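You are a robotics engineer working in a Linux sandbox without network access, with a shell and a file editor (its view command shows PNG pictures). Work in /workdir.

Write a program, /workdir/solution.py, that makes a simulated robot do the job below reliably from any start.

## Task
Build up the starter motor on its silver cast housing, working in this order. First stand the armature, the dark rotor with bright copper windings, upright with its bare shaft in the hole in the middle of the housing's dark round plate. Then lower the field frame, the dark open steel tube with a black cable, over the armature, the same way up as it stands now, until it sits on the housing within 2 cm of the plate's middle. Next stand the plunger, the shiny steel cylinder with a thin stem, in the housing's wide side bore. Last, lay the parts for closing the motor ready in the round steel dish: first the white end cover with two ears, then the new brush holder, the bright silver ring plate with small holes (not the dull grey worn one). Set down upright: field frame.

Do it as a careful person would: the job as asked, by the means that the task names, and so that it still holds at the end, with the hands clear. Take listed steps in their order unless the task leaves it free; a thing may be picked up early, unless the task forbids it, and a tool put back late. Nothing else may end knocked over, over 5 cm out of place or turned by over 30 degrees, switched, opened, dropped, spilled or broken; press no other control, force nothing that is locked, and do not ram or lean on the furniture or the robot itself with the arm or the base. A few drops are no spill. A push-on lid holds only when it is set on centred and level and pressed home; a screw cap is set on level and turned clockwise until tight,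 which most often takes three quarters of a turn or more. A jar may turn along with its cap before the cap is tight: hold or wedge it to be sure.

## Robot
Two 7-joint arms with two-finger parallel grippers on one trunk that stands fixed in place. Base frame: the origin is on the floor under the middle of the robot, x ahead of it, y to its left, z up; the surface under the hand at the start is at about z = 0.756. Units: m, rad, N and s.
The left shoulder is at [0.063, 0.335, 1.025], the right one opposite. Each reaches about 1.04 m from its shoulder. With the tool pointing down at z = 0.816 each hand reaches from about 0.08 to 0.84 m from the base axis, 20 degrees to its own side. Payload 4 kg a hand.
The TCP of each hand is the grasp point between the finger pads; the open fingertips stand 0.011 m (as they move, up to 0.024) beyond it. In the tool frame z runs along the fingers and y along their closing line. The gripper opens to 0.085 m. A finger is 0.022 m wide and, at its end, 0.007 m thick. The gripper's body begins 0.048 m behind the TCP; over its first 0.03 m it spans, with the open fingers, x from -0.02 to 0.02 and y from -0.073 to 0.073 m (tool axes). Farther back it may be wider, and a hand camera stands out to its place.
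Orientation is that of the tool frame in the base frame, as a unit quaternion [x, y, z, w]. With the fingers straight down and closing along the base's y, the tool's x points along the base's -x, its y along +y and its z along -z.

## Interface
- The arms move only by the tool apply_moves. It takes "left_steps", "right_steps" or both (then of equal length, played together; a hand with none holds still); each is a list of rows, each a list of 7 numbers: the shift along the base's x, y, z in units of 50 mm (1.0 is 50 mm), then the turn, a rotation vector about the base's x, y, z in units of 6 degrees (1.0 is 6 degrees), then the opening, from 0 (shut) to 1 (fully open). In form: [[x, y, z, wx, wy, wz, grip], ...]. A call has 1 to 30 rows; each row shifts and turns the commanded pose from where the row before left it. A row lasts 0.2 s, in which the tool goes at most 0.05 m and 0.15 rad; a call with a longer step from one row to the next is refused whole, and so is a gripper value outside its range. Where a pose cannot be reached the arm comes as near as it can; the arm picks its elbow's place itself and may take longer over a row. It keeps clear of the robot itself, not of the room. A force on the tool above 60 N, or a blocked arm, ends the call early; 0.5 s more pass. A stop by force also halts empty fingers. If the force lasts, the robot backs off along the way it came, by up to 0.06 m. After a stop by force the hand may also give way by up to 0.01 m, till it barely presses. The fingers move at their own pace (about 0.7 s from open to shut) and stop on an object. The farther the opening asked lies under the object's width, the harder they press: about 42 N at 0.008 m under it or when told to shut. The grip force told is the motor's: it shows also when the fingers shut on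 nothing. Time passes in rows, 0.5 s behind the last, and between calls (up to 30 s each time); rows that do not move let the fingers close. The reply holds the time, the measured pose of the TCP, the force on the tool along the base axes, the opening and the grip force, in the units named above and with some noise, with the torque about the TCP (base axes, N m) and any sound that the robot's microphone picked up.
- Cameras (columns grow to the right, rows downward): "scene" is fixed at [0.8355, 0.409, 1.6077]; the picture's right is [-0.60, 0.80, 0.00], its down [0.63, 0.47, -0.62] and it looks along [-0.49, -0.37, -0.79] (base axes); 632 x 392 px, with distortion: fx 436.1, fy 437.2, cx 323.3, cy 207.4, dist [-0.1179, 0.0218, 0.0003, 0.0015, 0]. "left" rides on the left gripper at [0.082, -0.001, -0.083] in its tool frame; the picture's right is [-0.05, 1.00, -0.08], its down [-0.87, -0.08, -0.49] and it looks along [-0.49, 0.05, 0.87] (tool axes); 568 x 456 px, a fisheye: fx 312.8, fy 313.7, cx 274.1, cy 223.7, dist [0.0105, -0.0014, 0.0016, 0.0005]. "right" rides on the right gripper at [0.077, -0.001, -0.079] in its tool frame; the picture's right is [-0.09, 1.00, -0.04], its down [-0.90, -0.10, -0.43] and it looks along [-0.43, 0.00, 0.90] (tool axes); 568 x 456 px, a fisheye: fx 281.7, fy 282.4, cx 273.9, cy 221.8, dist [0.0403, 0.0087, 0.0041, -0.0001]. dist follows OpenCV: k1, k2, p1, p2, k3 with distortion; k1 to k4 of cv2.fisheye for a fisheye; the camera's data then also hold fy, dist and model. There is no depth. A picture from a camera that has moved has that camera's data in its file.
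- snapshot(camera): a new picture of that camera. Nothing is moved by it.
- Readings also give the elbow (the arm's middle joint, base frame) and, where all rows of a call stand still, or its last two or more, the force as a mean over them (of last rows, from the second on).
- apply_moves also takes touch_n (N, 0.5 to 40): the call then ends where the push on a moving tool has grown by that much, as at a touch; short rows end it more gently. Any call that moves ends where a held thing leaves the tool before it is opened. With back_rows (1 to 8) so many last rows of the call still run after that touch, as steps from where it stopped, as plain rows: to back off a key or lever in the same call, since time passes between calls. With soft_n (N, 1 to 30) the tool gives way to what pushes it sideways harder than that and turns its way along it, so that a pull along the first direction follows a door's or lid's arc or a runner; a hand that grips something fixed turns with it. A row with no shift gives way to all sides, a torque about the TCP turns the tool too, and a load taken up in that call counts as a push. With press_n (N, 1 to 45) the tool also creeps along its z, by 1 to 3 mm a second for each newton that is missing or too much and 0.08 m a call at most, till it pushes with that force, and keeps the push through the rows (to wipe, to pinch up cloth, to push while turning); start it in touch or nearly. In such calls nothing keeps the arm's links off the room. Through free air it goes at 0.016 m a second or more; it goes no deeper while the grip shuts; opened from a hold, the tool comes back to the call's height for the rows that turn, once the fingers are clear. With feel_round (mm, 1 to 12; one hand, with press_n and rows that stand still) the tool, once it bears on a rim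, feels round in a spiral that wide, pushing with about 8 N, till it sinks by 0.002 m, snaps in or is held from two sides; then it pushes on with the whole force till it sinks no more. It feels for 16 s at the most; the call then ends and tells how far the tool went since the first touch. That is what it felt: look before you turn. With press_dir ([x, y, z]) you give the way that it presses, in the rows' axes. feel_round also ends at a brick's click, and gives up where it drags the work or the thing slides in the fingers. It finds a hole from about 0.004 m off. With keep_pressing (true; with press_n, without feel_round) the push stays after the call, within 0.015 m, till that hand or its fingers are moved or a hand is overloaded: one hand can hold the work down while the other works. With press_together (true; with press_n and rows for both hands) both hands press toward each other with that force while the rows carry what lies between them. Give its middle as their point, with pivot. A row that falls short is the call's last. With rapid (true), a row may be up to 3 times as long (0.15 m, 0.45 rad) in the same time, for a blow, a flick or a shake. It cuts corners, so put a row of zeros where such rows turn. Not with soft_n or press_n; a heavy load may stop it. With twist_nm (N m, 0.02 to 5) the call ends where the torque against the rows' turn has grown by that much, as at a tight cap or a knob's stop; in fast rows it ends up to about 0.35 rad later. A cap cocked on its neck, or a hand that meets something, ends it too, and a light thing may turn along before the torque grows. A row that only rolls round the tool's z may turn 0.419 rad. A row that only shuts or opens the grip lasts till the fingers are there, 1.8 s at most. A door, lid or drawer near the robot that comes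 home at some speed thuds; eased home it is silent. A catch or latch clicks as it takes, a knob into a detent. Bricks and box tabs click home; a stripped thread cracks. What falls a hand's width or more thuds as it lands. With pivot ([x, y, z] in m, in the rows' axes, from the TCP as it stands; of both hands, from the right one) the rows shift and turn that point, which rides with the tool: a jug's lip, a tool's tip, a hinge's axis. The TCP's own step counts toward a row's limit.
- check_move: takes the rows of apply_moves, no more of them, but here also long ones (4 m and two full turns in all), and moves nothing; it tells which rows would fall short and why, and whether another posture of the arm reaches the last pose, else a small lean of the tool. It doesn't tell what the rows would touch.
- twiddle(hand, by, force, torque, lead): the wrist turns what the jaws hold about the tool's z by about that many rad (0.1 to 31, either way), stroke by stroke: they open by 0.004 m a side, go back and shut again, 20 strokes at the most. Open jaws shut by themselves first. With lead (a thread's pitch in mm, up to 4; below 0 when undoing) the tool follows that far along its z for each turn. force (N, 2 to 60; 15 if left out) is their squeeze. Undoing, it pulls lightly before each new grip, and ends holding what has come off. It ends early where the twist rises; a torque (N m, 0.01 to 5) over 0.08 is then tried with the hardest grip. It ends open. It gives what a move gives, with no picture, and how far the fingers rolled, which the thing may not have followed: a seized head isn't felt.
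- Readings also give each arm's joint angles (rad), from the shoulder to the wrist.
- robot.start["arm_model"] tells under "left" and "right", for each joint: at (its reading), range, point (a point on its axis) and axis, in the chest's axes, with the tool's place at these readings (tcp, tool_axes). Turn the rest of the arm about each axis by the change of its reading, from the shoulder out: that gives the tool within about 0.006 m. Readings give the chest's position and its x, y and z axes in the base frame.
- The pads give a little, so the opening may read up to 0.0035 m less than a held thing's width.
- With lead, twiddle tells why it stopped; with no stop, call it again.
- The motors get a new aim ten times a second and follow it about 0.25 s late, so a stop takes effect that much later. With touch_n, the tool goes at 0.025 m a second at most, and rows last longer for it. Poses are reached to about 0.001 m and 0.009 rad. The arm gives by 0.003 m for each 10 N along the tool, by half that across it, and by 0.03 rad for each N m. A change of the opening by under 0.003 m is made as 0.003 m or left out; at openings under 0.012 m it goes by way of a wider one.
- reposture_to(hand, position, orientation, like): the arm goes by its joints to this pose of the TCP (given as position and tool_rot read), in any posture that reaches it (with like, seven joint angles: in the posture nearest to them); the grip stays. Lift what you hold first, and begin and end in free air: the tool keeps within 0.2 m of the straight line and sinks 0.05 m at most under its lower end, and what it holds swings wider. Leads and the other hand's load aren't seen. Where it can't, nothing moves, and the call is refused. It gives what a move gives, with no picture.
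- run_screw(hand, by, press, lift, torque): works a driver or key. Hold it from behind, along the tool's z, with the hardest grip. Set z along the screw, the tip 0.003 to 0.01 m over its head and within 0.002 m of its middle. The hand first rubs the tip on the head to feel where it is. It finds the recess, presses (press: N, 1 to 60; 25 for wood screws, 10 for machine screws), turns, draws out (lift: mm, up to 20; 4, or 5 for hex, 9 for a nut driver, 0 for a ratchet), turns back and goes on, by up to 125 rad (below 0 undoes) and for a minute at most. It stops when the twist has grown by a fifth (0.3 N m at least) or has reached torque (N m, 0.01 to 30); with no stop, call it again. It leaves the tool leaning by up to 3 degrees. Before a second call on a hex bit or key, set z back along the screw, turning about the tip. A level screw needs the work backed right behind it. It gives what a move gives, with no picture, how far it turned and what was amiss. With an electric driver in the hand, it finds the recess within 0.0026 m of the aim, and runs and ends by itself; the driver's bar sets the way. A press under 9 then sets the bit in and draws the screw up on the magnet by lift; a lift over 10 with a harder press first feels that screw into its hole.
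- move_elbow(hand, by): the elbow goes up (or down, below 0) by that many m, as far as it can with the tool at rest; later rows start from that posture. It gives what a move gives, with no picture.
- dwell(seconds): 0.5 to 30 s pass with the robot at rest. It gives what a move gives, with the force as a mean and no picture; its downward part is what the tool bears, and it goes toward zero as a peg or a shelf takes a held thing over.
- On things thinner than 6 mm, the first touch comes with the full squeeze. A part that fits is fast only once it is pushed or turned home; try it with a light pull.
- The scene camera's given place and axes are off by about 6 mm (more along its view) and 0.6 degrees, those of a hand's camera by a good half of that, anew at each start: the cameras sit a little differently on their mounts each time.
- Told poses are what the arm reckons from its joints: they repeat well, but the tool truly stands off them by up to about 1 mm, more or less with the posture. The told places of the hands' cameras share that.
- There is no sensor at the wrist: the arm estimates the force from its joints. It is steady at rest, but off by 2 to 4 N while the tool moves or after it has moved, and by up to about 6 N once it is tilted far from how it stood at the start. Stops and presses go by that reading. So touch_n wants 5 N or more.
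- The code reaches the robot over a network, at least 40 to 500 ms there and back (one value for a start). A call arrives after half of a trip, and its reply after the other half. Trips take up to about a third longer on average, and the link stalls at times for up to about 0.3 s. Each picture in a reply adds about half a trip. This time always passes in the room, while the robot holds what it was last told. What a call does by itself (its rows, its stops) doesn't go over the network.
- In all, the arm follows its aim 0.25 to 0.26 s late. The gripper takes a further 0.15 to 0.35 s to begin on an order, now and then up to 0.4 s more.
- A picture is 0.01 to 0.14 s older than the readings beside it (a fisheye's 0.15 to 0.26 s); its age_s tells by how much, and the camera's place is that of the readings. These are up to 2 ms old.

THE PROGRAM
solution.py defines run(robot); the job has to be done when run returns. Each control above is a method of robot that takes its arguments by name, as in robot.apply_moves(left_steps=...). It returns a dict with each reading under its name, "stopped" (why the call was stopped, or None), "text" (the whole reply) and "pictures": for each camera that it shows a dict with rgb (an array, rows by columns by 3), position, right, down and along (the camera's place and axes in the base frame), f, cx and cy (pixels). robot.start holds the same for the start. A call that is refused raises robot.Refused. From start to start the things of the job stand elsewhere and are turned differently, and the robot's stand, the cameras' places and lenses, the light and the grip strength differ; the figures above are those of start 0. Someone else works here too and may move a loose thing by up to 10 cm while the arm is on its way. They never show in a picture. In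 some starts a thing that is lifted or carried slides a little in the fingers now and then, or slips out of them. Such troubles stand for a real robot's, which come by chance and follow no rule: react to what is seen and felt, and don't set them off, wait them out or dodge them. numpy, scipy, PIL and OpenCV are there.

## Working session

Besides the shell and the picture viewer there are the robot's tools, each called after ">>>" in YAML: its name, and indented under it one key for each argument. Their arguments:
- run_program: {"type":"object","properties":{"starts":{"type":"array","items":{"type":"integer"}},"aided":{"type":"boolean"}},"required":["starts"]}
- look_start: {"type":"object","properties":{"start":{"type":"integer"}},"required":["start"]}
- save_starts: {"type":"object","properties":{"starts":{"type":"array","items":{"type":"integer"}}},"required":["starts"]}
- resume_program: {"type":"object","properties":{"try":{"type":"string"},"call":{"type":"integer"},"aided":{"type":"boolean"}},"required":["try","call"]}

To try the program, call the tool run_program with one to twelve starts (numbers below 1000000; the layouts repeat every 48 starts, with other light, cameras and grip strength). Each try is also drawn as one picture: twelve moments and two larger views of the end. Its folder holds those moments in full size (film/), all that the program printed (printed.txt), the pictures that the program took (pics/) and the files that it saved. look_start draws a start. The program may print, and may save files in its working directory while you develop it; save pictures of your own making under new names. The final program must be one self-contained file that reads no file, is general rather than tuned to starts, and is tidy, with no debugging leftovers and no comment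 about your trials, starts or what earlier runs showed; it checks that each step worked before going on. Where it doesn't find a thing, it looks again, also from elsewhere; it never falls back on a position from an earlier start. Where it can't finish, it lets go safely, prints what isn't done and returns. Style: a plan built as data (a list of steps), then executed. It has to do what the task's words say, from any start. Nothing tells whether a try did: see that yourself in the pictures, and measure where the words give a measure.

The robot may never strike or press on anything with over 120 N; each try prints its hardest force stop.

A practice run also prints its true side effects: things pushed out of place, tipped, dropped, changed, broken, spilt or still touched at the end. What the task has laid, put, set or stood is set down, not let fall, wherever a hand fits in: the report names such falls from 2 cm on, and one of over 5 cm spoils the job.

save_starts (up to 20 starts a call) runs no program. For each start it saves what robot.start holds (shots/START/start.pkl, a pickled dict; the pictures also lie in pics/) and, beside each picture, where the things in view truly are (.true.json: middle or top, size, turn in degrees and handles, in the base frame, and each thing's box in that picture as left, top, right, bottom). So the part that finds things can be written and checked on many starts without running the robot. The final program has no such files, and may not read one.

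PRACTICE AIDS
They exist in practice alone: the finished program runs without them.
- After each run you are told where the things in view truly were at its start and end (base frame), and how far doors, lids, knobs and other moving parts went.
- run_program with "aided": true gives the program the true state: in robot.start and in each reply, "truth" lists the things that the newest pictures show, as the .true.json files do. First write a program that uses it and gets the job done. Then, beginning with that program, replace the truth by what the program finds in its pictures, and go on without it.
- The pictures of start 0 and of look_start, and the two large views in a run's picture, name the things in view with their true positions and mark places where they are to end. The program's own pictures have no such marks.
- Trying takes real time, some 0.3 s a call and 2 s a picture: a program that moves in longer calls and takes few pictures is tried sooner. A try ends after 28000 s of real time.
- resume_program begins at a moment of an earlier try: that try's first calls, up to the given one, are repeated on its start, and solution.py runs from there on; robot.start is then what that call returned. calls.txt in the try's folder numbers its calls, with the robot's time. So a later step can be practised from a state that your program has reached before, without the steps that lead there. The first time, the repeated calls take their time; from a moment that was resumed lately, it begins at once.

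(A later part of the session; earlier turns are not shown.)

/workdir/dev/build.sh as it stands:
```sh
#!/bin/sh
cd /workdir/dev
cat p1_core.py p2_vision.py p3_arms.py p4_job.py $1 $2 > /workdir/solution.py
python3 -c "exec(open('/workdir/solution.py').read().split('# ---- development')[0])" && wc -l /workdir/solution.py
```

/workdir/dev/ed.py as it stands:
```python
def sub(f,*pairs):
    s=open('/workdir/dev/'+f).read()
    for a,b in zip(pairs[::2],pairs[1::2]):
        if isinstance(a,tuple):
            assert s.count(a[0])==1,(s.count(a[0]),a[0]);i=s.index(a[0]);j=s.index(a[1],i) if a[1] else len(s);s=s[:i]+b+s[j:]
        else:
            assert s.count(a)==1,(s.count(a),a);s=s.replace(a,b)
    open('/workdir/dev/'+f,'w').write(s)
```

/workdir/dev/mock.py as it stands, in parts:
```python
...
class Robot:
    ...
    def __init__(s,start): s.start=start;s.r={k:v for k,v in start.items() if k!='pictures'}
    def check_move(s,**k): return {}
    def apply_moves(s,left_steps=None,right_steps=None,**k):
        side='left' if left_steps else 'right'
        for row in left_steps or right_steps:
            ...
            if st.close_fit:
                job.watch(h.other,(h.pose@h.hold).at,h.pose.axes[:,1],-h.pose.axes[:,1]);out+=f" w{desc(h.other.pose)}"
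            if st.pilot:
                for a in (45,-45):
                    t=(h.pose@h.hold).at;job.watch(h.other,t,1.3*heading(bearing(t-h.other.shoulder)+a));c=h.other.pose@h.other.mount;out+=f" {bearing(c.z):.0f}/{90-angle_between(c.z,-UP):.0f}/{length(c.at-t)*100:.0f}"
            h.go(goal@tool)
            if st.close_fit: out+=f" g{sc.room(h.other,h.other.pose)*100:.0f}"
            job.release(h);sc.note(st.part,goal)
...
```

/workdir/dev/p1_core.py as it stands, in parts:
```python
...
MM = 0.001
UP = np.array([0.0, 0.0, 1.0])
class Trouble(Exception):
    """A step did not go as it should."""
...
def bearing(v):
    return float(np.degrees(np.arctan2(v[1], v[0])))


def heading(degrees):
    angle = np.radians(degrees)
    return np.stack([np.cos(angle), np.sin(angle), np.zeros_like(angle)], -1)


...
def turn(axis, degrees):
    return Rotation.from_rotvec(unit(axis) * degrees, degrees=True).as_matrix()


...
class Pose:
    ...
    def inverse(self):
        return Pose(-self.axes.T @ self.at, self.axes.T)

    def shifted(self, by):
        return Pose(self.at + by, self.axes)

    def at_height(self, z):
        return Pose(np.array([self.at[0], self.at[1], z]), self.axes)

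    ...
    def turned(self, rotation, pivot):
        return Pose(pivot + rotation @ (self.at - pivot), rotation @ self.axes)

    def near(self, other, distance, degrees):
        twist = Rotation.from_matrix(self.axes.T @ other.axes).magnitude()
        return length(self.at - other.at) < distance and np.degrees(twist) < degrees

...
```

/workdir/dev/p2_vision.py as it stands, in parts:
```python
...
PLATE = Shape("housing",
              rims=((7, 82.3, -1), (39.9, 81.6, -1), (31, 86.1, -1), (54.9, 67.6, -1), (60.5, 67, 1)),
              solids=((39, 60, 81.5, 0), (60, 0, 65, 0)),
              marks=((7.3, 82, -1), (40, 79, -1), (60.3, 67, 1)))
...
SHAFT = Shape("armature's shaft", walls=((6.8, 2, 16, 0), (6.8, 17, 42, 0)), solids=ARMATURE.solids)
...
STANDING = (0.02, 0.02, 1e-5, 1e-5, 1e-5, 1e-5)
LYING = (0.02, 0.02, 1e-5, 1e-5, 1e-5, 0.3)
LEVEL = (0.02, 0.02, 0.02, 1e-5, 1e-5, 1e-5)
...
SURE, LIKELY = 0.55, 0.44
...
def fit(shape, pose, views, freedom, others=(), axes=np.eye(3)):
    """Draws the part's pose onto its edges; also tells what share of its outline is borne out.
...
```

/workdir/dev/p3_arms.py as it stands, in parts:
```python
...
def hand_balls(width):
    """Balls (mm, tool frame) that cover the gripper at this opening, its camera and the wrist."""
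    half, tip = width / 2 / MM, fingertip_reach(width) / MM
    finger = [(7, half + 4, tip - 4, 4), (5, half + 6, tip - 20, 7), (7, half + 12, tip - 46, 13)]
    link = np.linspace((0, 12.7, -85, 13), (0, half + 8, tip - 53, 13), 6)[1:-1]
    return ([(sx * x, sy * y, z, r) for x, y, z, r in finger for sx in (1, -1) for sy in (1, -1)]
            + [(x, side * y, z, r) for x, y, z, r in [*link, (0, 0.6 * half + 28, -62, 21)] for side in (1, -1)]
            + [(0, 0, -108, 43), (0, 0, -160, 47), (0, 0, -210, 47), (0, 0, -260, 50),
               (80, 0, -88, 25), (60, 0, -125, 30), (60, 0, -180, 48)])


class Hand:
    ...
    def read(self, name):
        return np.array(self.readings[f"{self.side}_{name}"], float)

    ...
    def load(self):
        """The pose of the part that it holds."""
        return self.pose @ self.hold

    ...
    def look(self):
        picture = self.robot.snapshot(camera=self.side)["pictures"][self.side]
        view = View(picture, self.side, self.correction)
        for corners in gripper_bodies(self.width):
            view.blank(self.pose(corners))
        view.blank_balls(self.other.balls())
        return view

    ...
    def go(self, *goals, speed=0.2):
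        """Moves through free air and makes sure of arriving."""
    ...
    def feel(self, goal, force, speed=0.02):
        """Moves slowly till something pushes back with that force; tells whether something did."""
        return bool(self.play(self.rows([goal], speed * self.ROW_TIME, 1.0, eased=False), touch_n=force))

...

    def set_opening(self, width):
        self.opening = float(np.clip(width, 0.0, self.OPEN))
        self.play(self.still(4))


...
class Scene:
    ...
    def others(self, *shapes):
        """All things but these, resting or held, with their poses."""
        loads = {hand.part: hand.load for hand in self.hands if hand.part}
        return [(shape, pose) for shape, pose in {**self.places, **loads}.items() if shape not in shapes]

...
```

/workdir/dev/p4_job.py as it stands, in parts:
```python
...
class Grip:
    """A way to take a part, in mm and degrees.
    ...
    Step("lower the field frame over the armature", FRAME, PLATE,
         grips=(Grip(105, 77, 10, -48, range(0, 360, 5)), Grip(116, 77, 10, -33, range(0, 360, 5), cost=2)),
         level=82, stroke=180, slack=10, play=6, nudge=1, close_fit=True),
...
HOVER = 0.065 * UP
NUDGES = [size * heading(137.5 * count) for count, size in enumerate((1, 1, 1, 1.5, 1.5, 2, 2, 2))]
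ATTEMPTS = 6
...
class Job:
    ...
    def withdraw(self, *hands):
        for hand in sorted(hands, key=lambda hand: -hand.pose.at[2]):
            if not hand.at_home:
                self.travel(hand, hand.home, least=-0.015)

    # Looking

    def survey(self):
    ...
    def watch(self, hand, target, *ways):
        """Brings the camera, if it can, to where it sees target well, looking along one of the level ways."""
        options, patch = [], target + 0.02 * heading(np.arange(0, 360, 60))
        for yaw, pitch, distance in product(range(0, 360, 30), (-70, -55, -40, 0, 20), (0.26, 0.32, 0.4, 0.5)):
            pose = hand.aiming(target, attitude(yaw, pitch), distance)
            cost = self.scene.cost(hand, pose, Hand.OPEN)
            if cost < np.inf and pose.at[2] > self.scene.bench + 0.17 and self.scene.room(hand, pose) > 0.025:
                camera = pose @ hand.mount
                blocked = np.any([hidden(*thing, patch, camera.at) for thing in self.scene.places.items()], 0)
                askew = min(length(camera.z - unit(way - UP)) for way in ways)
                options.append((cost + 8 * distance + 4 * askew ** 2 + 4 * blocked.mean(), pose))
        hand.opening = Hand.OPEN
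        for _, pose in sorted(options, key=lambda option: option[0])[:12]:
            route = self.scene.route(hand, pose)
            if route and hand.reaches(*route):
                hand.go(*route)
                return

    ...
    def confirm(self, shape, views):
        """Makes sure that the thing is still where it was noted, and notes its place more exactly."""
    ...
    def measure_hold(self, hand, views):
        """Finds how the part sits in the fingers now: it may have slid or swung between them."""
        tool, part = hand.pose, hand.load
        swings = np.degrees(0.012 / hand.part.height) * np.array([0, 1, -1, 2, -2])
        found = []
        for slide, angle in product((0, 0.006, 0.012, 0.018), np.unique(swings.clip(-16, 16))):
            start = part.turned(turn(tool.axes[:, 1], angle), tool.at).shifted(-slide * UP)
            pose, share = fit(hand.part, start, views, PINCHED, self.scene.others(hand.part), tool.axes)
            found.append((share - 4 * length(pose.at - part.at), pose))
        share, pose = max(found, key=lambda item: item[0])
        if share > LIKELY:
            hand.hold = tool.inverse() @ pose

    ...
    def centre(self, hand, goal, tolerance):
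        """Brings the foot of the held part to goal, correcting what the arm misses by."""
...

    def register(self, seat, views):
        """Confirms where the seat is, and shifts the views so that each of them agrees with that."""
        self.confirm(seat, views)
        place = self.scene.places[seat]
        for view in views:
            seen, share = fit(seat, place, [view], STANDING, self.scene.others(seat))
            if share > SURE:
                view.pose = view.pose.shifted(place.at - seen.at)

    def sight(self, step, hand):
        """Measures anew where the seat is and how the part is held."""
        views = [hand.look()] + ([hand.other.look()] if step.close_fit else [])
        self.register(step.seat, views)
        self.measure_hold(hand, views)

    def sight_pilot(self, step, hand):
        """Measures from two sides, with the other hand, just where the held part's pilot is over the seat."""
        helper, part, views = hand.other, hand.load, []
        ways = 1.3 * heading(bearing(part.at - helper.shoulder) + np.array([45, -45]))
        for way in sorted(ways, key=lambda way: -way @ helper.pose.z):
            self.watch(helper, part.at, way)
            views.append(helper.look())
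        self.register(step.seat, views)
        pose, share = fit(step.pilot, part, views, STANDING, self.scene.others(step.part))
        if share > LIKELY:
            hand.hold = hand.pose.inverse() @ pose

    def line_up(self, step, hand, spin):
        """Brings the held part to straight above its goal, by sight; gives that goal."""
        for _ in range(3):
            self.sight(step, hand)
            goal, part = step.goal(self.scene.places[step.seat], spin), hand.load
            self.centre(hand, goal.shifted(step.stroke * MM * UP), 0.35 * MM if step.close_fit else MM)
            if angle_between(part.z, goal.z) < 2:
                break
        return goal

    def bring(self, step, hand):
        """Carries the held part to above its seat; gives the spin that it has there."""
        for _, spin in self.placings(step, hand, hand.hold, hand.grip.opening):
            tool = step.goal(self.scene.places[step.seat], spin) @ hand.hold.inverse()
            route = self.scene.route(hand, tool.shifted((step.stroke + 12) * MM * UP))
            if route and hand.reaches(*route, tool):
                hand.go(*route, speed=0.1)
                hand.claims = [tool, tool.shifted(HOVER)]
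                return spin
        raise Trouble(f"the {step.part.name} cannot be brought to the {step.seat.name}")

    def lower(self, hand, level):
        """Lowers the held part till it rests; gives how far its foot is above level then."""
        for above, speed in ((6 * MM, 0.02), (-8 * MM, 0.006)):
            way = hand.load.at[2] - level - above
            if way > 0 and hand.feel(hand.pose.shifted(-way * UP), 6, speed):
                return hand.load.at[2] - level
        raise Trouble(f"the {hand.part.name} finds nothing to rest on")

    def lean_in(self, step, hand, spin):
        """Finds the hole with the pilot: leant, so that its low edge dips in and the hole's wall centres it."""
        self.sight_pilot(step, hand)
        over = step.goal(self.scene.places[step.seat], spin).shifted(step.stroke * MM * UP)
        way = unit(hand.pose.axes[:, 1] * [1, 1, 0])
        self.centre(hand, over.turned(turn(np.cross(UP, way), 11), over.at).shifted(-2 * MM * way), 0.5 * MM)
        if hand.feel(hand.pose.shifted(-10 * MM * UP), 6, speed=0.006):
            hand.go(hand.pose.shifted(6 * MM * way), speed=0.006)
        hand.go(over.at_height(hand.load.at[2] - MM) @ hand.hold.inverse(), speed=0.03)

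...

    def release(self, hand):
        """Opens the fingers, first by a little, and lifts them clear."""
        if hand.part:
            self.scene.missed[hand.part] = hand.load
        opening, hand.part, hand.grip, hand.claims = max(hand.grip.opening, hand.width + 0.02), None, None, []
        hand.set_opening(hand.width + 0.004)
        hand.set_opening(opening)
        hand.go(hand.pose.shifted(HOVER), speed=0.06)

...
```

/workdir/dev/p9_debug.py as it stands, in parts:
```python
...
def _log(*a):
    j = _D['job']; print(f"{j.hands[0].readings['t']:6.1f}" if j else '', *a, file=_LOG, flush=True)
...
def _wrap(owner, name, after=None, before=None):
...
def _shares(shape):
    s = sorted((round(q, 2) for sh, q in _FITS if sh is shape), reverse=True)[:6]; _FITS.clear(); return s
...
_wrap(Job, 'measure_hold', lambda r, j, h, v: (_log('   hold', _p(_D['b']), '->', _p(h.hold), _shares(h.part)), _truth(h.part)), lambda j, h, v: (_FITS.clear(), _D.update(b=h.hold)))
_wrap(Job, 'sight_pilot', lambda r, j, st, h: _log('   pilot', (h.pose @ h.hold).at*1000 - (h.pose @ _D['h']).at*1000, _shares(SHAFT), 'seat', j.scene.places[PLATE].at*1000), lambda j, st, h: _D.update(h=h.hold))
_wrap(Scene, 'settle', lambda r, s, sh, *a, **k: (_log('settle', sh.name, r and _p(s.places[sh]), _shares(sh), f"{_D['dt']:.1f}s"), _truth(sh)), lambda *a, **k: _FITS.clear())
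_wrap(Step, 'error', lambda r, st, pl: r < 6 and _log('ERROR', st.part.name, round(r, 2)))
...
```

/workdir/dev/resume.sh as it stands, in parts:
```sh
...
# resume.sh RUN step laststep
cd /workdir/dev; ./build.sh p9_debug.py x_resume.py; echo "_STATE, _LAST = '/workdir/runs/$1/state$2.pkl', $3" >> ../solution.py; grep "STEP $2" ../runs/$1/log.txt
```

```bash
cd /workdir/dev && cat > e.py <<'E'
from ed import sub
sub('p3_arms.py','''    link = np.linspace((0, 12.7, -85, 13), (0, half + 8, tip - 53, 13), 6)[1:-1]
''','','''            + [(x, side * y, z, r) for x, y, z, r in [*link, (0, 0.6 * half + 28, -62, 21)] for side in (1, -1)]
''','''            + [(0, side * (0.6 * half + 28), -62, 21) for side in (1, -1)]
''','''    def set_opening(self, width):''','''    def unwind(self):
        """At home, brings the arm back to its plain posture if its joints have wandered."""
        outward = np.radians(bearing(self.home.at - self.shoulder))
        plain = np.array([-outward, 0.15, 0, 1.4, 0, 1.6, outward])
        if np.abs(self.read("joint angles") - plain).max() > 0.6:
            with suppress(self.robot.Refused):
                self.readings.update(self.robot.reposture_to(
                    hand=self.side, position=self.home.at.tolist(), like=plain.tolist(),
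                    orientation=Rotation.from_matrix(self.home.axes).as_quat().tolist()))

    def set_opening(self, width):''')
sub('p4_job.py','''least=-0.015)

    # Looking''','''least=-0.015)
                hand.unwind()

    # Looking''',
'grips=(Grip(105, 77, 10, -48, range(0, 360, 5)), Grip(116, 77, 10, -33, range(0, 360, 5), cost=2)),',
'''grips=(Grip(105, 77, 10, -48, (*range(-50, 51, 10), *range(160, 201, 10))),
                Grip(116, 77, 10, -33, (*range(-40, 41, 10), *range(140, 221, 10)), cost=1)),''',
('    def register(self','    def bring('),'''    def sight(self, step, hand):
        """Measures anew where the seat is and how the part is held over it."""
        views = [hand.look()] + ([hand.other.look()] if step.close_fit else [])
        self.confirm(step.seat, views)
        seat = self.scene.places[step.seat]
        for view in views:
            seen, share = fit(step.seat, seat, [view], STANDING, self.scene.others(step.seat))
            if share > SURE:
                view.pose = view.pose.shifted(seat.at - seen.at)
        self.measure_hold(hand, views)
        if step.pilot:
            axes = turn(UP, bearing(seat.at - views[1].pose.at))
            pose, share = fit(step.pilot, hand.load, views[1:], SIDEWAYS, self.scene.others(step.part), axes)
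            if share > LIKELY:
                hand.hold = hand.pose.inverse() @ pose

    def line_up(self, step, hand, spin):
        """Brings the held part to straight above its goal, by sight; gives that goal."""
        for _ in range(3):
            self.sight(step, hand)
            goal, part = step.goal(self.scene.places[step.seat], spin), hand.load
            self.centre(hand, goal.shifted(step.stroke * MM * UP), 0.5 * MM if step.close_fit else MM)
            if part.near(goal.at_height(part.at[2]), 0.005, 2.5):
                break
        return goal

''',
('    def lean_in(self','    def release('),'''    def lean_in(self, hand, over):
        """Finds the hole under a held shaft: leant, so that its low edge dips in and the hole's wall centres it.

        It slides along the other hand's line of sight, where that hand cannot tell how far off it is.
        """
        way = heading(bearing(over.at - hand.other.pose(hand.other.mount.at)))
        self.centre(hand, over.turned(turn(np.cross(UP, way), 11), over.at).shifted(-2.5 * MM * way), 0.5 * MM)
        if hand.feel(hand.pose.shifted(-10 * MM * UP), 6, speed=0.006):
            hand.go(hand.pose.shifted(7 * MM * way), speed=0.006)
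        hand.go(over.at_height(hand.load.at[2] - MM) @ hand.hold.inverse(), speed=0.03)

    def put(self, step, hand):
        spin = self.bring(step, hand)
        goal = step.goal(self.scene.places[step.seat], spin)
        if step.close_fit:
            self.watch(hand.other, (hand.load.at + goal.at) / 2, hand.pose.axes[:, 1], -hand.pose.axes[:, 1])
        for tries, nudge in enumerate(NUDGES):
            if hand.load.at[2] > goal.at[2] + 0.85 * step.stroke * MM:
                goal = self.line_up(step, hand, spin)
                if step.pilot:
                    self.lean_in(hand, goal.shifted((step.stroke * UP + step.nudge * nudge) * MM))
            if tries:
                self.centre(hand, goal.shifted(step.nudge * MM * nudge).at_height(hand.load.at[2]), MM)
            if self.lower(hand, goal.at[2]) < (2.5 if step.close_fit and tries < 4 else step.slack) * MM:
                return
            hand.go(hand.pose.shifted(5 * MM * UP), speed=0.02)
        raise Trouble(f"the {step.part.name} does not go down into its seat")

''',
'enumerate((1, 1, 1, 1.5, 1.5, 2, 2, 2))]','enumerate((0, 1, 1, 1, 1.5, 1.5, 2, 2))]',
'np.array([0, 1, -1, 2, -2])','np.arange(-4, 5)','swings.clip(-16, 16)','swings.clip(-20, 20)',
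'(-70, -55, -40, 0, 20)','(-85, -70, -55, -40, 0, 20)')
sub('p2_vision.py','LYING = (','SIDEWAYS = (1e-5, 0.005, 1e-5, 1e-5, 1e-5, 1e-5)\nLYING = (')
sub('p9_debug.py',("_wrap(Job, 'sight_pilot'","_wrap(Scene, 'settle'"),"""_wrap(Job, 'sight', lambda r, j, st, h: st.pilot and _log('   pilot', h.load.at*1000 - (h.pose @ _D['h']).at*1000, _shares(SHAFT), 'seat', j.scene.places[PLATE].at*1000))
_wrap(Job, 'measure_hold', lambda r, j, h, v: _D.update(h=h.hold))
_wrap(Hand, 'unwind', lambda r, h: _log('   look unwind', h.side, _D['q'].astype(int), np.degrees(h.read('joint angles')).astype(int)), lambda h: _D.update(q=np.degrees(h.read('joint angles'))))
""")
sub('mock.py',('            if st.pilot:','            h.go(goal@tool)\n            if'),'',
'job.watch(h.other,(h.pose@h.hold).at,h.pose','job.watch(h.other,(h.load.at+goal.at)/2,h.pose',
'    def check_move(s,**k): return {}\n','    def check_move(s,**k): return {}\n    reposture_to=check_move\n')
sub('smoke.py','    def check_move(s,**k): return {}\n','    def check_move(s,**k): json.dumps(k);return {}\n    reposture_to=check_move\n')
E
python3 e.py; grep -n "step.pilot and\|hand.pose @ hand.hold" p4_job.py; (python3 mock.py 0 2 3 10 | cut -c1-250) & python3 mock.py 21 25 26 35 38 | cut -c1-250; wait;  awk '/STEP 1/{p=1} /STEP 2/{p=0} p' ../runs/016_start2/log.txt | grep "foot\|hold"| sed 's/  */ /g; s/\[ /[/g; s/ \([lr] [0-9]*\) .* F/ \1 F/' | cut -c1-150
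```

```text
 0 | r  0    0/ 0 0.2>  30/ 0 0.6 w -60/55 g4 | l-48 -134/48 2.1> -25/48 0.6 c -75 t34/30 w  60/55 g4 | l-55 -173/35 0.6>  15/55 0.2 w -90/20 g7 | l  0   10/ 0 0.1> -45/ 0 0.2 | l  0  -30/ 0 0.1> -60/32 0.2 5s
 2 | r  0  -15/ 0 0.2>  15/ 0 0.7 w -60/55 g3 | l-48  -69/48 0.7> -40/48 2.6 c -90 t32/36 w  60/70 g3 | l-55  176/35 0.8> -15/55 0.2 w  60/70 g4 | l  0  -10/ 0 0.9> -45/ 0 0.1 | l  0  -15/ 0 0.2> -60/32 0.4 4s
 3 | r  0   15/ 0 0.2>  30/ 0 2.0 w -60/55 g3 | l-48  -61/48 1.2> -25/48 0.7 c -75 t29/32 w  60/70 g4 | l-55 -175/35 0.6>  15/55 0.2 w  90/55 g6 | l  0    2/ 0 0.5>  15/ 0 0.1 | l  0  -30/ 0 0.1> -42/32 0.8 4s
10 | r  0    0/ 0 0.3>  15/ 0 0.8 w -60/55 g4 | l-48   31/48 0.4> -45/48 0.9 c -15 t27/33 w  60/70 g3 | l-55 -179/35 0.7> -75/55 0.2 w 180/20 g4 | l  0  -15/ 0 0.1>  15/ 0 0.1 | l  0  -15/ 0 0.1> -60/32 0.4 5s
21 | r  0  -15/ 0 0.2>  15/ 0 0.6 w -90/70 g7 | r-48  -10/48 4.9>  20/48 1.6 c 180 t37/24 w -90/70 g4 | l-55  175/35 1.0> -60/55 0.2 w  60/55 g8 | l  0   -8/ 0 1.0> -45/ 0 0.4 | l  0  -30/ 0 0.2> -60/32 0.2 4s
25 | r  0    0/ 0 0.3>  15/ 0 0.7 w -60/55 g5 | r-33    1/33 1.1>  40/33 1.6 c 180 t34/26 w -60/70 g3 | l-55  178/35 0.8> -15/55 0.2 w  60/55 g7 | l  0   10/ 0 0.8> -45/ 0 0.2 | l  0  -15/ 0 0.2> -60/32 1.2 5s
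26 | r  0  -15/ 0 0.3>  15/ 0 0.7 w -60/70 g7 | l-48  -55/48 0.5> -35/48 2.4 c -75 t31/35 w  60/55 g6 | l-55  177/35 0.8> -15/55 0.2 w  60/55 g3 | l-35    3/35 0.5> 105/35 0.5 | l  0  -30/ 0 0.1> -60/32 0.2 4s
35 | r  0  -15/ 0 0.2>  15/ 0 0.8 w -60/70 g6 | l-48  -56/48 0.4> -45/48 1.8 c -45 t28/35 w  60/70 g3 | l-55 -178/35 0.8>  -0/55 0.2 w -90/20 g6 | l-20    9/20 0.7> -60/20 0.2 | l  0  -30/ 0 0.1> -60/32 0.4 5s
38 | r  0  -15/ 0 0.2>  15/ 0 1.1 w -60/55 g5 | l-48  -31/48 0.4> -40/48 1.3 c -60 t29/34 w  60/70 g3 | l-55  178/35 0.7>  -0/55 0.2 w  60/70 g4 | l  0   -7/ 0 0.9> -45/ 0 0.2 | l  0  -15/ 0 0.2> -60/32 0.5 4s
 306.3 l 10 F [1.2 0.6 -17.3] w77.3 e17/52 foot [639.7 105.9 785.9] z[0.2 -0. 57.3] x-123 
 315.2 l 32 F [0.7 -0.4 -18.6] w77.3 e0/64 foot [599.5 -175.5 1031. ] z[0.3 -0.6 57.3] x-90 
 320.0 hold [-77.8 0.9 73.7] z[42.8 -0.2 -38.2] x65 -> [-77.5 0.9 77.2] z[42. -0.2 -38.9] x65 [0.62, 0.61, 0.55, 0.53, 0.52, 0.5]
 322.5 l 5 F [-1.2 0.3 -18.8] w77.3 e0/64 foot [600.5 -176.8 1018.4] z[0.2 0.1 57.3] x-90 
 334.1 l 44 F [0.8 -0.3 -17.7] w77.3 e3/60 foot [600.2 -177.1 842.7] z[-0. 0.1 57.3] x-90 
 336.9 l 11 F [0.3 -0.3 -11.1] w77.3 e3/59 foot [600.9 -177.3 837.4] z[-0.4 0.2 57.3] x-90 touch
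```

```bash
cd /workdir/dev && cat > e.py <<'E'
from ed import sub
sub('p4_job.py',
('            if hand.load.at[2] > goal.at[2] + 0.85','            if self.lower(hand, goal.at[2]) <'),'''            outside = hand.load.at[2] > goal.at[2] + 0.85 * step.stroke * MM
            if outside:
                goal = self.line_up(step, hand, spin)
            aim = goal.shifted(step.nudge * MM * nudge).at_height(hand.load.at[2])
            if outside and step.pilot:
                self.lean_in(hand, aim)
            elif tries:
                self.centre(hand, aim, 0.5 * MM)
''')
E
python3 e.py; ./build.sh p9_debug.py; python3 smoke.py 009_start0 | tail -12; grep -i "pilot\|error:\|unwind" /tmp/smoke/log.txt | head -5
```

```text
1338 /workdir/solution.py
giving up: it did not work in 6 attempts
not done: stand the armature in the hole of the housing's plate
not done: lower the field frame over the armature
not done: stand the plunger in the side bore
not done: lay the end cover in the dish
not done: lay the new brush holder in the dish
   5.6    look unwind right [ 14   6 -22  80   2  93 142] [ 14   6 -22  80   2  93 142]
  24.8    look unwind left [ 28   4  -5  79   0  95 146] [ 28   4  -5  79   0  95 146]
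  46.4    look unwind right [ 14   6 -22  80   2  93 142] [ 14   6 -22  80   2  93 142]
  64.6    pilot [0. 0. 0.] [0.0] seat [553.2 -91.4 756.4]
  82.4    look unwind left [ 28   4  -5  79   0  95 146] [ 28   4  -5  79   0  95 146]
```

>>> run_program:
  starts: [21,25,0]
  aided: true

```text
start 21: the program ran to its end; ended at 250 s after 136 calls; force stops 0; side effects: field frame is still touched; picture: runs/020_start21/film.png
truly, at the start (base frame, m): armature middle [0.41, -0.451, 0.867], turned -151.0 degrees; housing bearing bore top [0.6, -0.22, 0.801], turned -97.0 degrees; field frame middle [0.64, 0.092, 0.829], turned 174.0 degrees; field frame seat top [0.6, -0.22, 0.843], turned -97.0 degrees; solenoid plunger middle [0.457, -0.3, 0.772], turned -95.0 degrees; end cover middle [0.719, 0.187, 0.78], turned -98.0 degrees; screw dish top [0.577, 0.316, 0.775], turned -159.0 degrees; brush holder middle [0.539, 0.043, 0.771], turned 93.0 degrees; drive housing middle [0.587, -0.172, 0.804], turned -97.0 degrees; number one carbon brush middle [0.538, 0.064, 0.77], slid to -0.0 (shut 0.0, open 0.007); field lead middle [0.593, 0.137, 0.802]; number four carbon brush middle [0.56, 0.044, 0.77], slid to -0.0 (shut 0.0, open 0.007)
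truly, at the end (base frame, m): armature middle [0.6, -0.22, 0.907], turned -120.0 degrees; housing bearing bore top [0.6, -0.221, 0.801], turned -97.0 degrees; field frame middle [0.631, 0.089, 0.832], turned 174.0 degrees; field frame seat top [0.6, -0.221, 0.843], turned -97.0 degrees; solenoid plunger middle [0.457, -0.3, 0.772], turned -95.0 degrees; plunger bore top [0.569, -0.109, 0.779], turned -97.0 degrees; end cover middle [0.719, 0.187, 0.78], turned -98.0 degrees; brush holder middle [0.502, 0.023, 0.771], turned 60.0 degrees; field lead middle [0.583, 0.136, 0.802]; shift lever middle [0.571, -0.119, 0.796], turned to -0.0 degrees (shut 0.0, open 25.0); steel parts dish middle [0.577, 0.316, 0.782], turned -159.0 degrees; empty pail handle middle [0.536, 0.591, 0.907], turned to -0.0 degrees (shut 0.0, open 236.0); drive housing middle [0.587, -0.172, 0.804], turned -97.0 degrees; empty pail middle [0.6, 0.551, 0.878], turned 148.0 degrees; nut driver middle [0.801, 0.356, 0.774], turned -147.0 degrees; regulator board middle [0.989, 0.239, 0.765], turned -112.0 degrees
truly, parts that move: number one carbon brush slides from 0 (shut) to 7 (open) mm: -0 at the start, -0 to -0 on the way, -0 at the end; number four carbon brush slides from 0 (shut) to 7 (open) mm: -0 at the start, -0 to -0 on the way, -0 at the end; empty pail handle turns from 0 (shut) to 236 (open) degrees: -0 at the start, -0 to -0 on the way, -0 at the end; number three carbon brush slides from 0 (shut) to 7 (open) mm: -0 at the start, -0 to -0 on the way, -0 at the end; shift lever turns from 0 (shut) to 25 (open) degrees: -0 at the start, -0 to -0 on the way, -0 at the end; number two carbon brush slides from 0 (shut) to 7 (open) mm: -0 at the start, -0 to -0 on the way, -0 at the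 end
stand the armature in the hole of the housing's plate: the armature has slipped from the fingers
done: stand the armature in the hole of the housing's plate
lower the field frame over the armature: the right arm fell short of its aim
lower the field frame over the armature: stopped in row 6 (right hand): the arm was blocked; the commanded pose is now the measured one
lower the field frame over the armature: stopped in row 9 (right hand): the arm was blocked; the commanded pose is now the measured one
lower the field frame over the armature: stopped in row 8 (right hand): the arm was blocked; the commanded pose is now the measured one
lower the field frame over the armature: stopped in row 8 (right hand): the arm was blocked; the commanded pose is now the measured one
lower the field frame over the armature: stopped in row 7 (right hand): the arm was blocked; the commanded pose is now the measured one
giving up: it did not work in 6 attempts
the hands are not clear: the right arm fell short of its aim
not done: lower the field frame over the armature
not done: stand the plunger in the side bore
not done: lay the end cover in the dish
not done: lay the new brush holder in the dish

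start 25: the program ran to its end; ended at 515 s after 278 calls; force stops 0; side effects: none; picture: runs/020_start25/film.png
truly, at the start (base frame, m): armature middle [0.54, -0.336, 0.865], turned 139.0 degrees; housing bearing bore top [0.597, -0.175, 0.8], turned -94.0 degrees; field frame middle [0.61, 0.037, 0.827], turned 165.0 degrees; field frame seat top [0.597, -0.175, 0.842], turned -94.0 degrees; solenoid plunger middle [0.458, -0.262, 0.771], turned -92.0 degrees; plunger bore top [0.56, -0.065, 0.778], turned -94.0 degrees; end cover middle [0.704, 0.243, 0.779], turned -80.0 degrees; screw dish top [0.564, 0.219, 0.774], turned 78.0 degrees; brush holder middle [0.501, 0.031, 0.769], turned 91.0 degrees; drive housing middle [0.582, -0.127, 0.803], turned -94.0 degrees; field lead middle [0.572, 0.09, 0.801]; number one carbon brush middle [0.501, 0.052, 0.768], slid to -0.0 (shut 0.0, open 0.007); steel parts dish middle [0.564, 0.219, 0.781], turned 78.0 degrees; number four carbon brush middle [0.522, 0.031, 0.768], slid to -0.0 (shut 0.0, open 0.007)
truly, at the end (base frame, m): armature middle [0.597, -0.176, 0.905], turned 138.0 degrees; housing bearing bore top [0.597, -0.175, 0.8], turned -94.0 degrees; field frame middle [0.59, -0.179, 0.909], turned -153.0 degrees; field frame seat top [0.597, -0.175, 0.842], turned -94.0 degrees; solenoid plunger middle [0.565, -0.064, 0.827], turned -35.0 degrees; end cover middle [0.555, 0.236, 0.793], turned -134.0 degrees; screw dish top [0.564, 0.22, 0.774], turned 78.0 degrees; brush holder middle [0.579, 0.196, 0.803], turned 43.0 degrees; number two carbon brush middle [0.565, 0.208, 0.813], slid to -0.0 (shut 0.0, open 0.007); number one carbon brush middle [0.594, 0.21, 0.805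], slid to -0.0 (shut 0.0, open 0.007); number three carbon brush middle [0.563, 0.182, 0.799], slid to -0.0 (shut 0.0, open 0.007); number four carbon brush middle [0.592, 0.184, 0.791], slid to -0.0 (shut 0.0, open 0.007); steel parts dish middle [0.564, 0.22, 0.781], turned 78.0 degrees; nut driver middle [0.783, 0.385, 0.774], turned -63.0 degrees; drive housing middle [0.582, -0.127, 0.803], turned -94.0 degrees; field lead middle [0.526, -0.166, 0.882]
truly, parts that move: number one carbon brush slides from 0 (shut) to 7 (open) mm: -0 at the start, -0 to -0 on the way, -0 at the end; number four carbon brush slides from 0 (shut) to 7 (open) mm: -0 at the start, -0 to -0 on the way, -0 at the end; number three carbon brush slides from 0 (shut) to 7 (open) mm: -0 at the start, -0 to -0 on the way, -0 at the end; shift lever turns from 0 (shut) to 25 (open) degrees: -0 at the start, -0 to -0 on the way, -0 at the end; number two carbon brush slides from 0 (shut) to 7 (open) mm: -0 at the start, -0 to -0 on the way, -0 at the end; empty pail handle turns from 0 (shut) to 236 (open) degrees: -0 at the start, -0 to -0 on the way, -0 at the end
done: stand the armature in the hole of the housing's plate
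done: lower the field frame over the armature
done: stand the plunger in the side bore
done: lay the end cover in the dish
done: lay the new brush holder in the dish
the hands are not clear: the left arm has no free way

start 0: the program ran to its end; ended at 497 s after 268 calls; force stops 0; side effects: none; picture: runs/020_start0/film.png
truly, at the start (base frame, m): armature middle [0.485, -0.312, 0.861], turned -4.0 degrees; housing bearing bore top [0.553, -0.092, 0.796], turned -84.0 degrees; field frame middle [0.545, 0.143, 0.823], turned -160.0 degrees; field frame seat top [0.553, -0.092, 0.838], turned -84.0 degrees; solenoid plunger middle [0.431, -0.201, 0.767], turned -83.0 degrees; end cover middle [0.563, 0.299, 0.775], turned 100.0 degrees; screw dish top [0.408, 0.341, 0.77], turned -44.0 degrees; brush holder middle [0.388, 0.121, 0.765], turned -43.0 degrees; field lead middle [0.484, 0.164, 0.797]; drive housing middle [0.53, -0.048, 0.799], turned -84.0 degrees; number two carbon brush middle [0.402, 0.136, 0.764], slid to -0.0 (shut 0.0, open 0.007); steel parts dish middle [0.408, 0.341, 0.777], turned -44.0 degrees
truly, at the end (base frame, m): armature middle [0.553, -0.092, 0.901], turned 11.0 degrees; housing bearing bore top [0.553, -0.092, 0.796], turned -84.0 degrees; field frame middle [0.557, -0.099, 0.905], turned -51.0 degrees; field frame seat top [0.553, -0.092, 0.838], turned -84.0 degrees; solenoid plunger middle [0.503, 0.013, 0.823], turned 5.0 degrees; plunger bore top [0.498, 0.009, 0.774], turned -84.0 degrees; end cover middle [0.398, 0.358, 0.789], turned 46.0 degrees; screw dish top [0.407, 0.342, 0.77], turned -43.0 degrees; brush holder middle [0.42, 0.318, 0.799], turned -77.0 degrees; empty pail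 handle middle [0.317, 0.691, 0.912], turned to -0.0 degrees (shut 0.0, open 236.0); empty pail middle [0.394, 0.666, 0.881], turned 162.0 degrees; number three carbon brush middle [0.416, 0.336, 0.81], slid to -0.0 (shut 0.0, open 0.007); number four carbon brush middle [0.4, 0.312, 0.801], slid to -0.0 (shut 0.0, open 0.007); number two carbon brush middle [0.44, 0.326, 0.795], slid to -0.0 (shut 0.0, open 0.007); steel parts dish middle [0.407, 0.342, 0.777], turned -43.0 degrees; number one carbon brush middle [0.424, 0.302, 0.787], slid to -0.0 (shut 0.0, open 0.007)
truly, parts that move: number two carbon brush slides from 0 (shut) to 7 (open) mm: -0 at the start, -0 to -0 on the way, -0 at the end; number one carbon brush slides from 0 (shut) to 7 (open) mm: -0 at the start, -0 to -0 on the way, -0 at the end; shift lever turns from 0 (shut) to 25 (open) degrees: -0 at the start, -0 to -0 on the way, -0 at the end; number three carbon brush slides from 0 (shut) to 7 (open) mm: -0 at the start, -0 to -0 on the way, -0 at the end; number four carbon brush slides from 0 (shut) to 7 (open) mm: -0 at the start, -0 to -0 on the way, -0 at the end; empty pail handle turns from 0 (shut) to 236 (open) degrees: -0 at the start, -0 to -0 on the way, -0 at the end
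done: stand the armature in the hole of the housing's plate
done: lower the field frame over the armature
done: stand the plunger in the side bore
done: lay the end cover in the dish
done: lay the new brush holder in the dish
```

```bash
cd /workdir/dev && cat > moves.sh <<'E'
#!/bin/sh
# moves.sh RUN t0 t1
awk -v a=$2 -v b=$3 '$1>=a && $1<=b' /workdir/runs/$1/log.txt | sed 's/  */ /g; s/\[ /[/g; s/ \([lr] [0-9]* T*\) *\[.* F\(.*foot\)/ \1 F\2/' | cut -c1-150
E
chmod +x moves.sh; ./moves.sh 020_start21 75 200 | grep -v "confirm\|TRUTH field frame seat"
```

```text
 82.7 r 22 [386.3 -533.8 1134.4] z[0.1 -0. -57.3] x-0 F [0.1 2.3 -1.3] w85.2 e4/68 
 84.6 look unwind right [0 10 39 80 -6 91 39] [-20 9 15 79 -2 91 34]
 84.6 GRIP armature right 184 0 [409.6 -451.2 958.1] z[-0. 0. -57.3] x-15 1.0s
 88.7 r 9 [408.7 -451.1 1022.4] z[-0.2 -0.3 -57.3] x-15 F [-0.5 -0.6 -1.7] w60.4 e1/68 
 88.7 look 14 right
 88.7 TRUTH armature [0.41, -0.451, 0.867] -151.0 0 [0.761, 0.972]
 90.5 r 5 [409.6 -451.6 1006.2] z[0.3 -0. -57.3] x-15 F [-0.5 -0.4 -0.4] w60.0 e1/68 
 93.8 r 13 T [410. -451.1 958.1] z[-0.1 0.4 -57.3] x-15 F [-0.4 -0.4 -0.2] w60.0 e1/68 
 95.0 r 3 [409.4 -452. 958.3] z[-0.3 0. -57.3] x-15 F [0.8 0.6 -0.6] w60.4 e1/68 
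 97.0 r 4 [409.3 -452. 958.3] z[-0.1 -0.5 -57.3] x-15 F [0.8 2. -1.1] w37.2 e1/68 
 99.0 r 4 [409.4 -451.9 958.4] z[-0. -0.3 -57.3] x-15 F [1.4 2.4 -1.7] w31.6 e1/68 
 102.1 TROUBLE the armature has slipped from the fingers []
 103.5 r 4 [411.5 -451.6 993.2] z[0.2 -0. -57.3] x-15 F [-1.8 0.4 -1.8] w20.1 e1/68 
 105.7 r 4 [411.5 -451.7 993.2] z[0.2 -0. -57.3] x-15 F [-1.9 0.2 -1.9] w60.4 e1/68 
 108.2 r 9 [411.3 -451.5 1058.1] z[0.2 -0. -57.3] x-15 F [0.3 -0.1 -4.1] w60.4 e1/68 
 108.2 SEARCH armature
 113.1 r 20 [358.4 -563.6 1075.5] z[0.2 -0.1 -57.3] x-120 F [0.4 -0.1 -1.2] w85.2 e3/68 
 113.1 look 15 right
 117.6 r 17 [524.8 -504.9 1075.2] z[-0.1 -0.1 -57.3] x-30 F [-0.6 0.2 -2.1] w85.2 e1/65 
 117.6 look 16 right
 122.2 r 17 [466.2 -337.8 1076.8] z[0.3 -0.2 -57.3] x60 F [0.8 -0.1 -1.9] w85.2 e2/68 
 122.2 look 17 right
 122.2 settle armature [409.9 -452.4 761.2] z[0. -0. 57.3] x-0 [0.76, 0.42, 0.37, 0.35, 0.34, 0.32] 0.8s
 122.2 TRUTH armature [0.41, -0.452, 0.867] -150.0 0 [0.761, 0.972]
 126.7 r 13 [387.4 -534.3 1134.7] z[-0.1 0.1 -57.3] x0 F [-1.2 1.8 -1.4] w85.2 e1/68 
 127.5 look unwind right [-26 9 6 79 -1 90 33] [-26 9 6 79 -1 90 33]
 127.5 GRIP armature right 184 0 [409.9 -452.4 958.1] z[-0. 0. -57.3] x-15 1.0s
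 131.6 r 9 [409.5 -452.4 1023.3] z[0.1 -0.1 -57.3] x-15 F [-1.5 -0.4 -1.5] w60.4 e0/68 
 131.6 look 18 right
 131.6 TRUTH armature [0.41, -0.452, 0.867] -150.0 0 [0.761, 0.972]
 133.4 r 5 [409.7 -452.5 1007. ] z[-0. -0.1 -57.3] x-15 F [-0.7 0.4 -1.3] w60.0 e0/68 
 136.7 r 13 T [409.7 -452.6 956.9] z[-0.1 0. -57.3] x-15 F [-1.9 0.2 -1. ] w60.4 e0/68 
 137.9 r 3 [409.9 -452.7 958.9] z[0. -0. -57.3] x-15 F [-0.1 1. -0.5] w60.4 e0/68 
 139.7 r 4 [409.9 -452.7 958.8] z[-0.1 0. -57.3] x-15 F [0.2 0.9 -0.5] w37.2 e0/68 
 141.7 r 4 [409.9 -452.6 958.8] z[0. -0. -57.3] x-15 F [0. 1.1 -0.9] w31.6 e0/68 
 144.3 r 10  F [-1.7 0.3 -14.1] w31.6 e0/68 foot [409.7 -452.8 790.9] z[0.1 -0. 57.3] x0 
 150.0 r 24  F [-0.8 -0.7 -12.4] w31.6 e2/62 foot [600. -219.8 861.1] z[-0.2 -0.1 57.3] x30 
 155.4 l 23 [541.6 -139.3 954.8] z[23.5 -40.7 -32.7] x-60 F [0.6 0.6 -1.4] w85.2 e18/56 
 155.4 look 19 right
 155.4 look 20 left
 155.4 hold [-0.1 0.1 197.6] z[0. 0. -57.3] x-15 -> [0.3 0.1 199. ] z[-0.4 -0. -57.3] x-15 [0.7, 0.68, 0.58, 0.52, 0.46, 0.45]
 155.4 TRUTH armature [0.6, -0.219, 0.967] -120.0 1 [0.861, 1.073]
 155.4 pilot [0. 0. 0.] [0.0] seat [599.7 -220.5 761.2]
 158.2 r 5  F [-0.6 0.7 -10.7] w31.6 e2/61 foot [600.6 -220.9 848.9] z[-0.2 0. 57.3] x30 
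 159.4 r 3  F [0.1 0.7 -12. ] w31.6 e2/61 foot [599.2 -221.1 848.9] z[-0.2 0. 57.3] x30 
 160.7 r 3  F [-1. 0. -12.1] w31.6 e2/61 foot [600. -220.3 849. ] z[-0.2 0. 57.3] x30 
 162.9 r 8  F [0. 0.8 -13.2] w31.6 e2/58 foot [597.1 -219. 848.9] z[6.2 -9. 56.2] x30 
 164.1 r 3  F [-1.1 0.9 -12.5] w31.6 e2/58 foot [599. -216.5 849.1] z[6. -9.5 56.2] x30 
 165.6 r 4  F [-2.2 3.2 -13.3] w31.6 e2/58 foot [598.4 -218.5 849.6] z[6. -9.5 56.2] x30 
 168.1 r 9 T F [-0.3 0.1 -8.7] w31.6 e2/58 foot [598.6 -219.2 841.1] z[6. -9.5 56.2] x30 
 170.7 r 10  F [-0.4 0.9 -1.6] w31.6 e2/61 foot [599. -219.6 841.7] z[0.1 -0.1 57.3] x30 
 171.9 r 9 T F [0. -1.1 -8. ] w31.6 e2/61 foot [598.4 -219.7 841.7] z[0.3 -0.1 57.3] x30 touch
 173.5 r 5  F [-0.3 0.9 -14.1] w31.6 e2/61 foot [599. -220.7 846.2] z[0.1 0.2 57.3] x30 
 173.5 look 21 right
 173.5 look 22 left
 173.5 hold [0.3 0.1 199. ] z[-0.4 -0. -57.3] x-15 -> [0.2 0.2 198.3] z[-0.2 -0. -57.3] x-15 [0.68, 0.54, 0.53, 0.49, 0.48, 0.45]
 173.5 TRUTH armature [0.6, -0.22, 0.953] -120.0 0 [0.848, 1.059]
 173.5 pilot [0. 0. 0.] [0.0] seat [599.7 -220.6 761.2]
 175.9 r 3  F [-0.8 -0.8 -15. ] w31.6 e2/62 foot [599.1 -220.4 849.2] z[0. -0.1 57.3] x30 
 177.1 r 3  F [-1. -0.1 -14.9] w31.6 e2/61 foot [599.9 -220.4 849.1] z[0. -0.1 57.3] x30 
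 179.3 r 8  F [-0.6 1.2 -12.4] w31.6 e2/58 foot [598.4 -218.4 848.7] z[5.8 -9.1 56.3] x30 
 180.6 r 3  F [-0.7 1. -12.5] w31.6 e2/58 foot [598.4 -218.3 848.7] z[5.8 -9.1 56.3] x30 
 181.8 r 3  F [0.3 1.1 -13.5] w31.6 e2/58 foot [597.1 -218.3 848.4] z[5.8 -9.1 56.3] x30 
 183.0 r 3  F [-1.4 0.8 -13. ] w31.6 e2/58 foot [598.2 -217.5 849.1] z[5.8 -9.1 56.3] x30 
 184.2 r 3  F [0.1 1. -11.6] w31.6 e2/58 foot [597.7 -218.1 849.1] z[5.8 -9.1 56.3] x30 
 186.9 r 9 T F [-1.1 0.6 -9. ] w31.6 e2/58 foot [598.3 -218.9 842.5] z[5.8 -9. 56.3] x30 touch
 189.3 r 9  F [-2.7 3.4 -12.4] w31.6 e2/58 foot [600.3 -222. 842.2] z[6. -9.7 56.2] x30 
 191.9 r 10  F [-0.7 0. -13.6] w31.6 e2/62 foot [599.7 -221.8 841.2] z[-0.2 0.2 57.3] x30 
 194.4 r 9 T F [-1.3 1.8 -11.8] w31.6 e2/61 foot [600.2 -221.6 807.1] z[-0.2 0.2 57.3] x30 
 197.1 r 12 T F [-0.4 1.6 -9.7] w31.6 e2/61 foot [600.4 -221.4 800.4] z[-0.2 0.2 57.3] x30 touch
 198.7 r 4 [600. -220.3 998.9] z[0.3 -0.5 -57.3] x15 F [0.3 0.3 -1.1] w36.0 e2/61 
```

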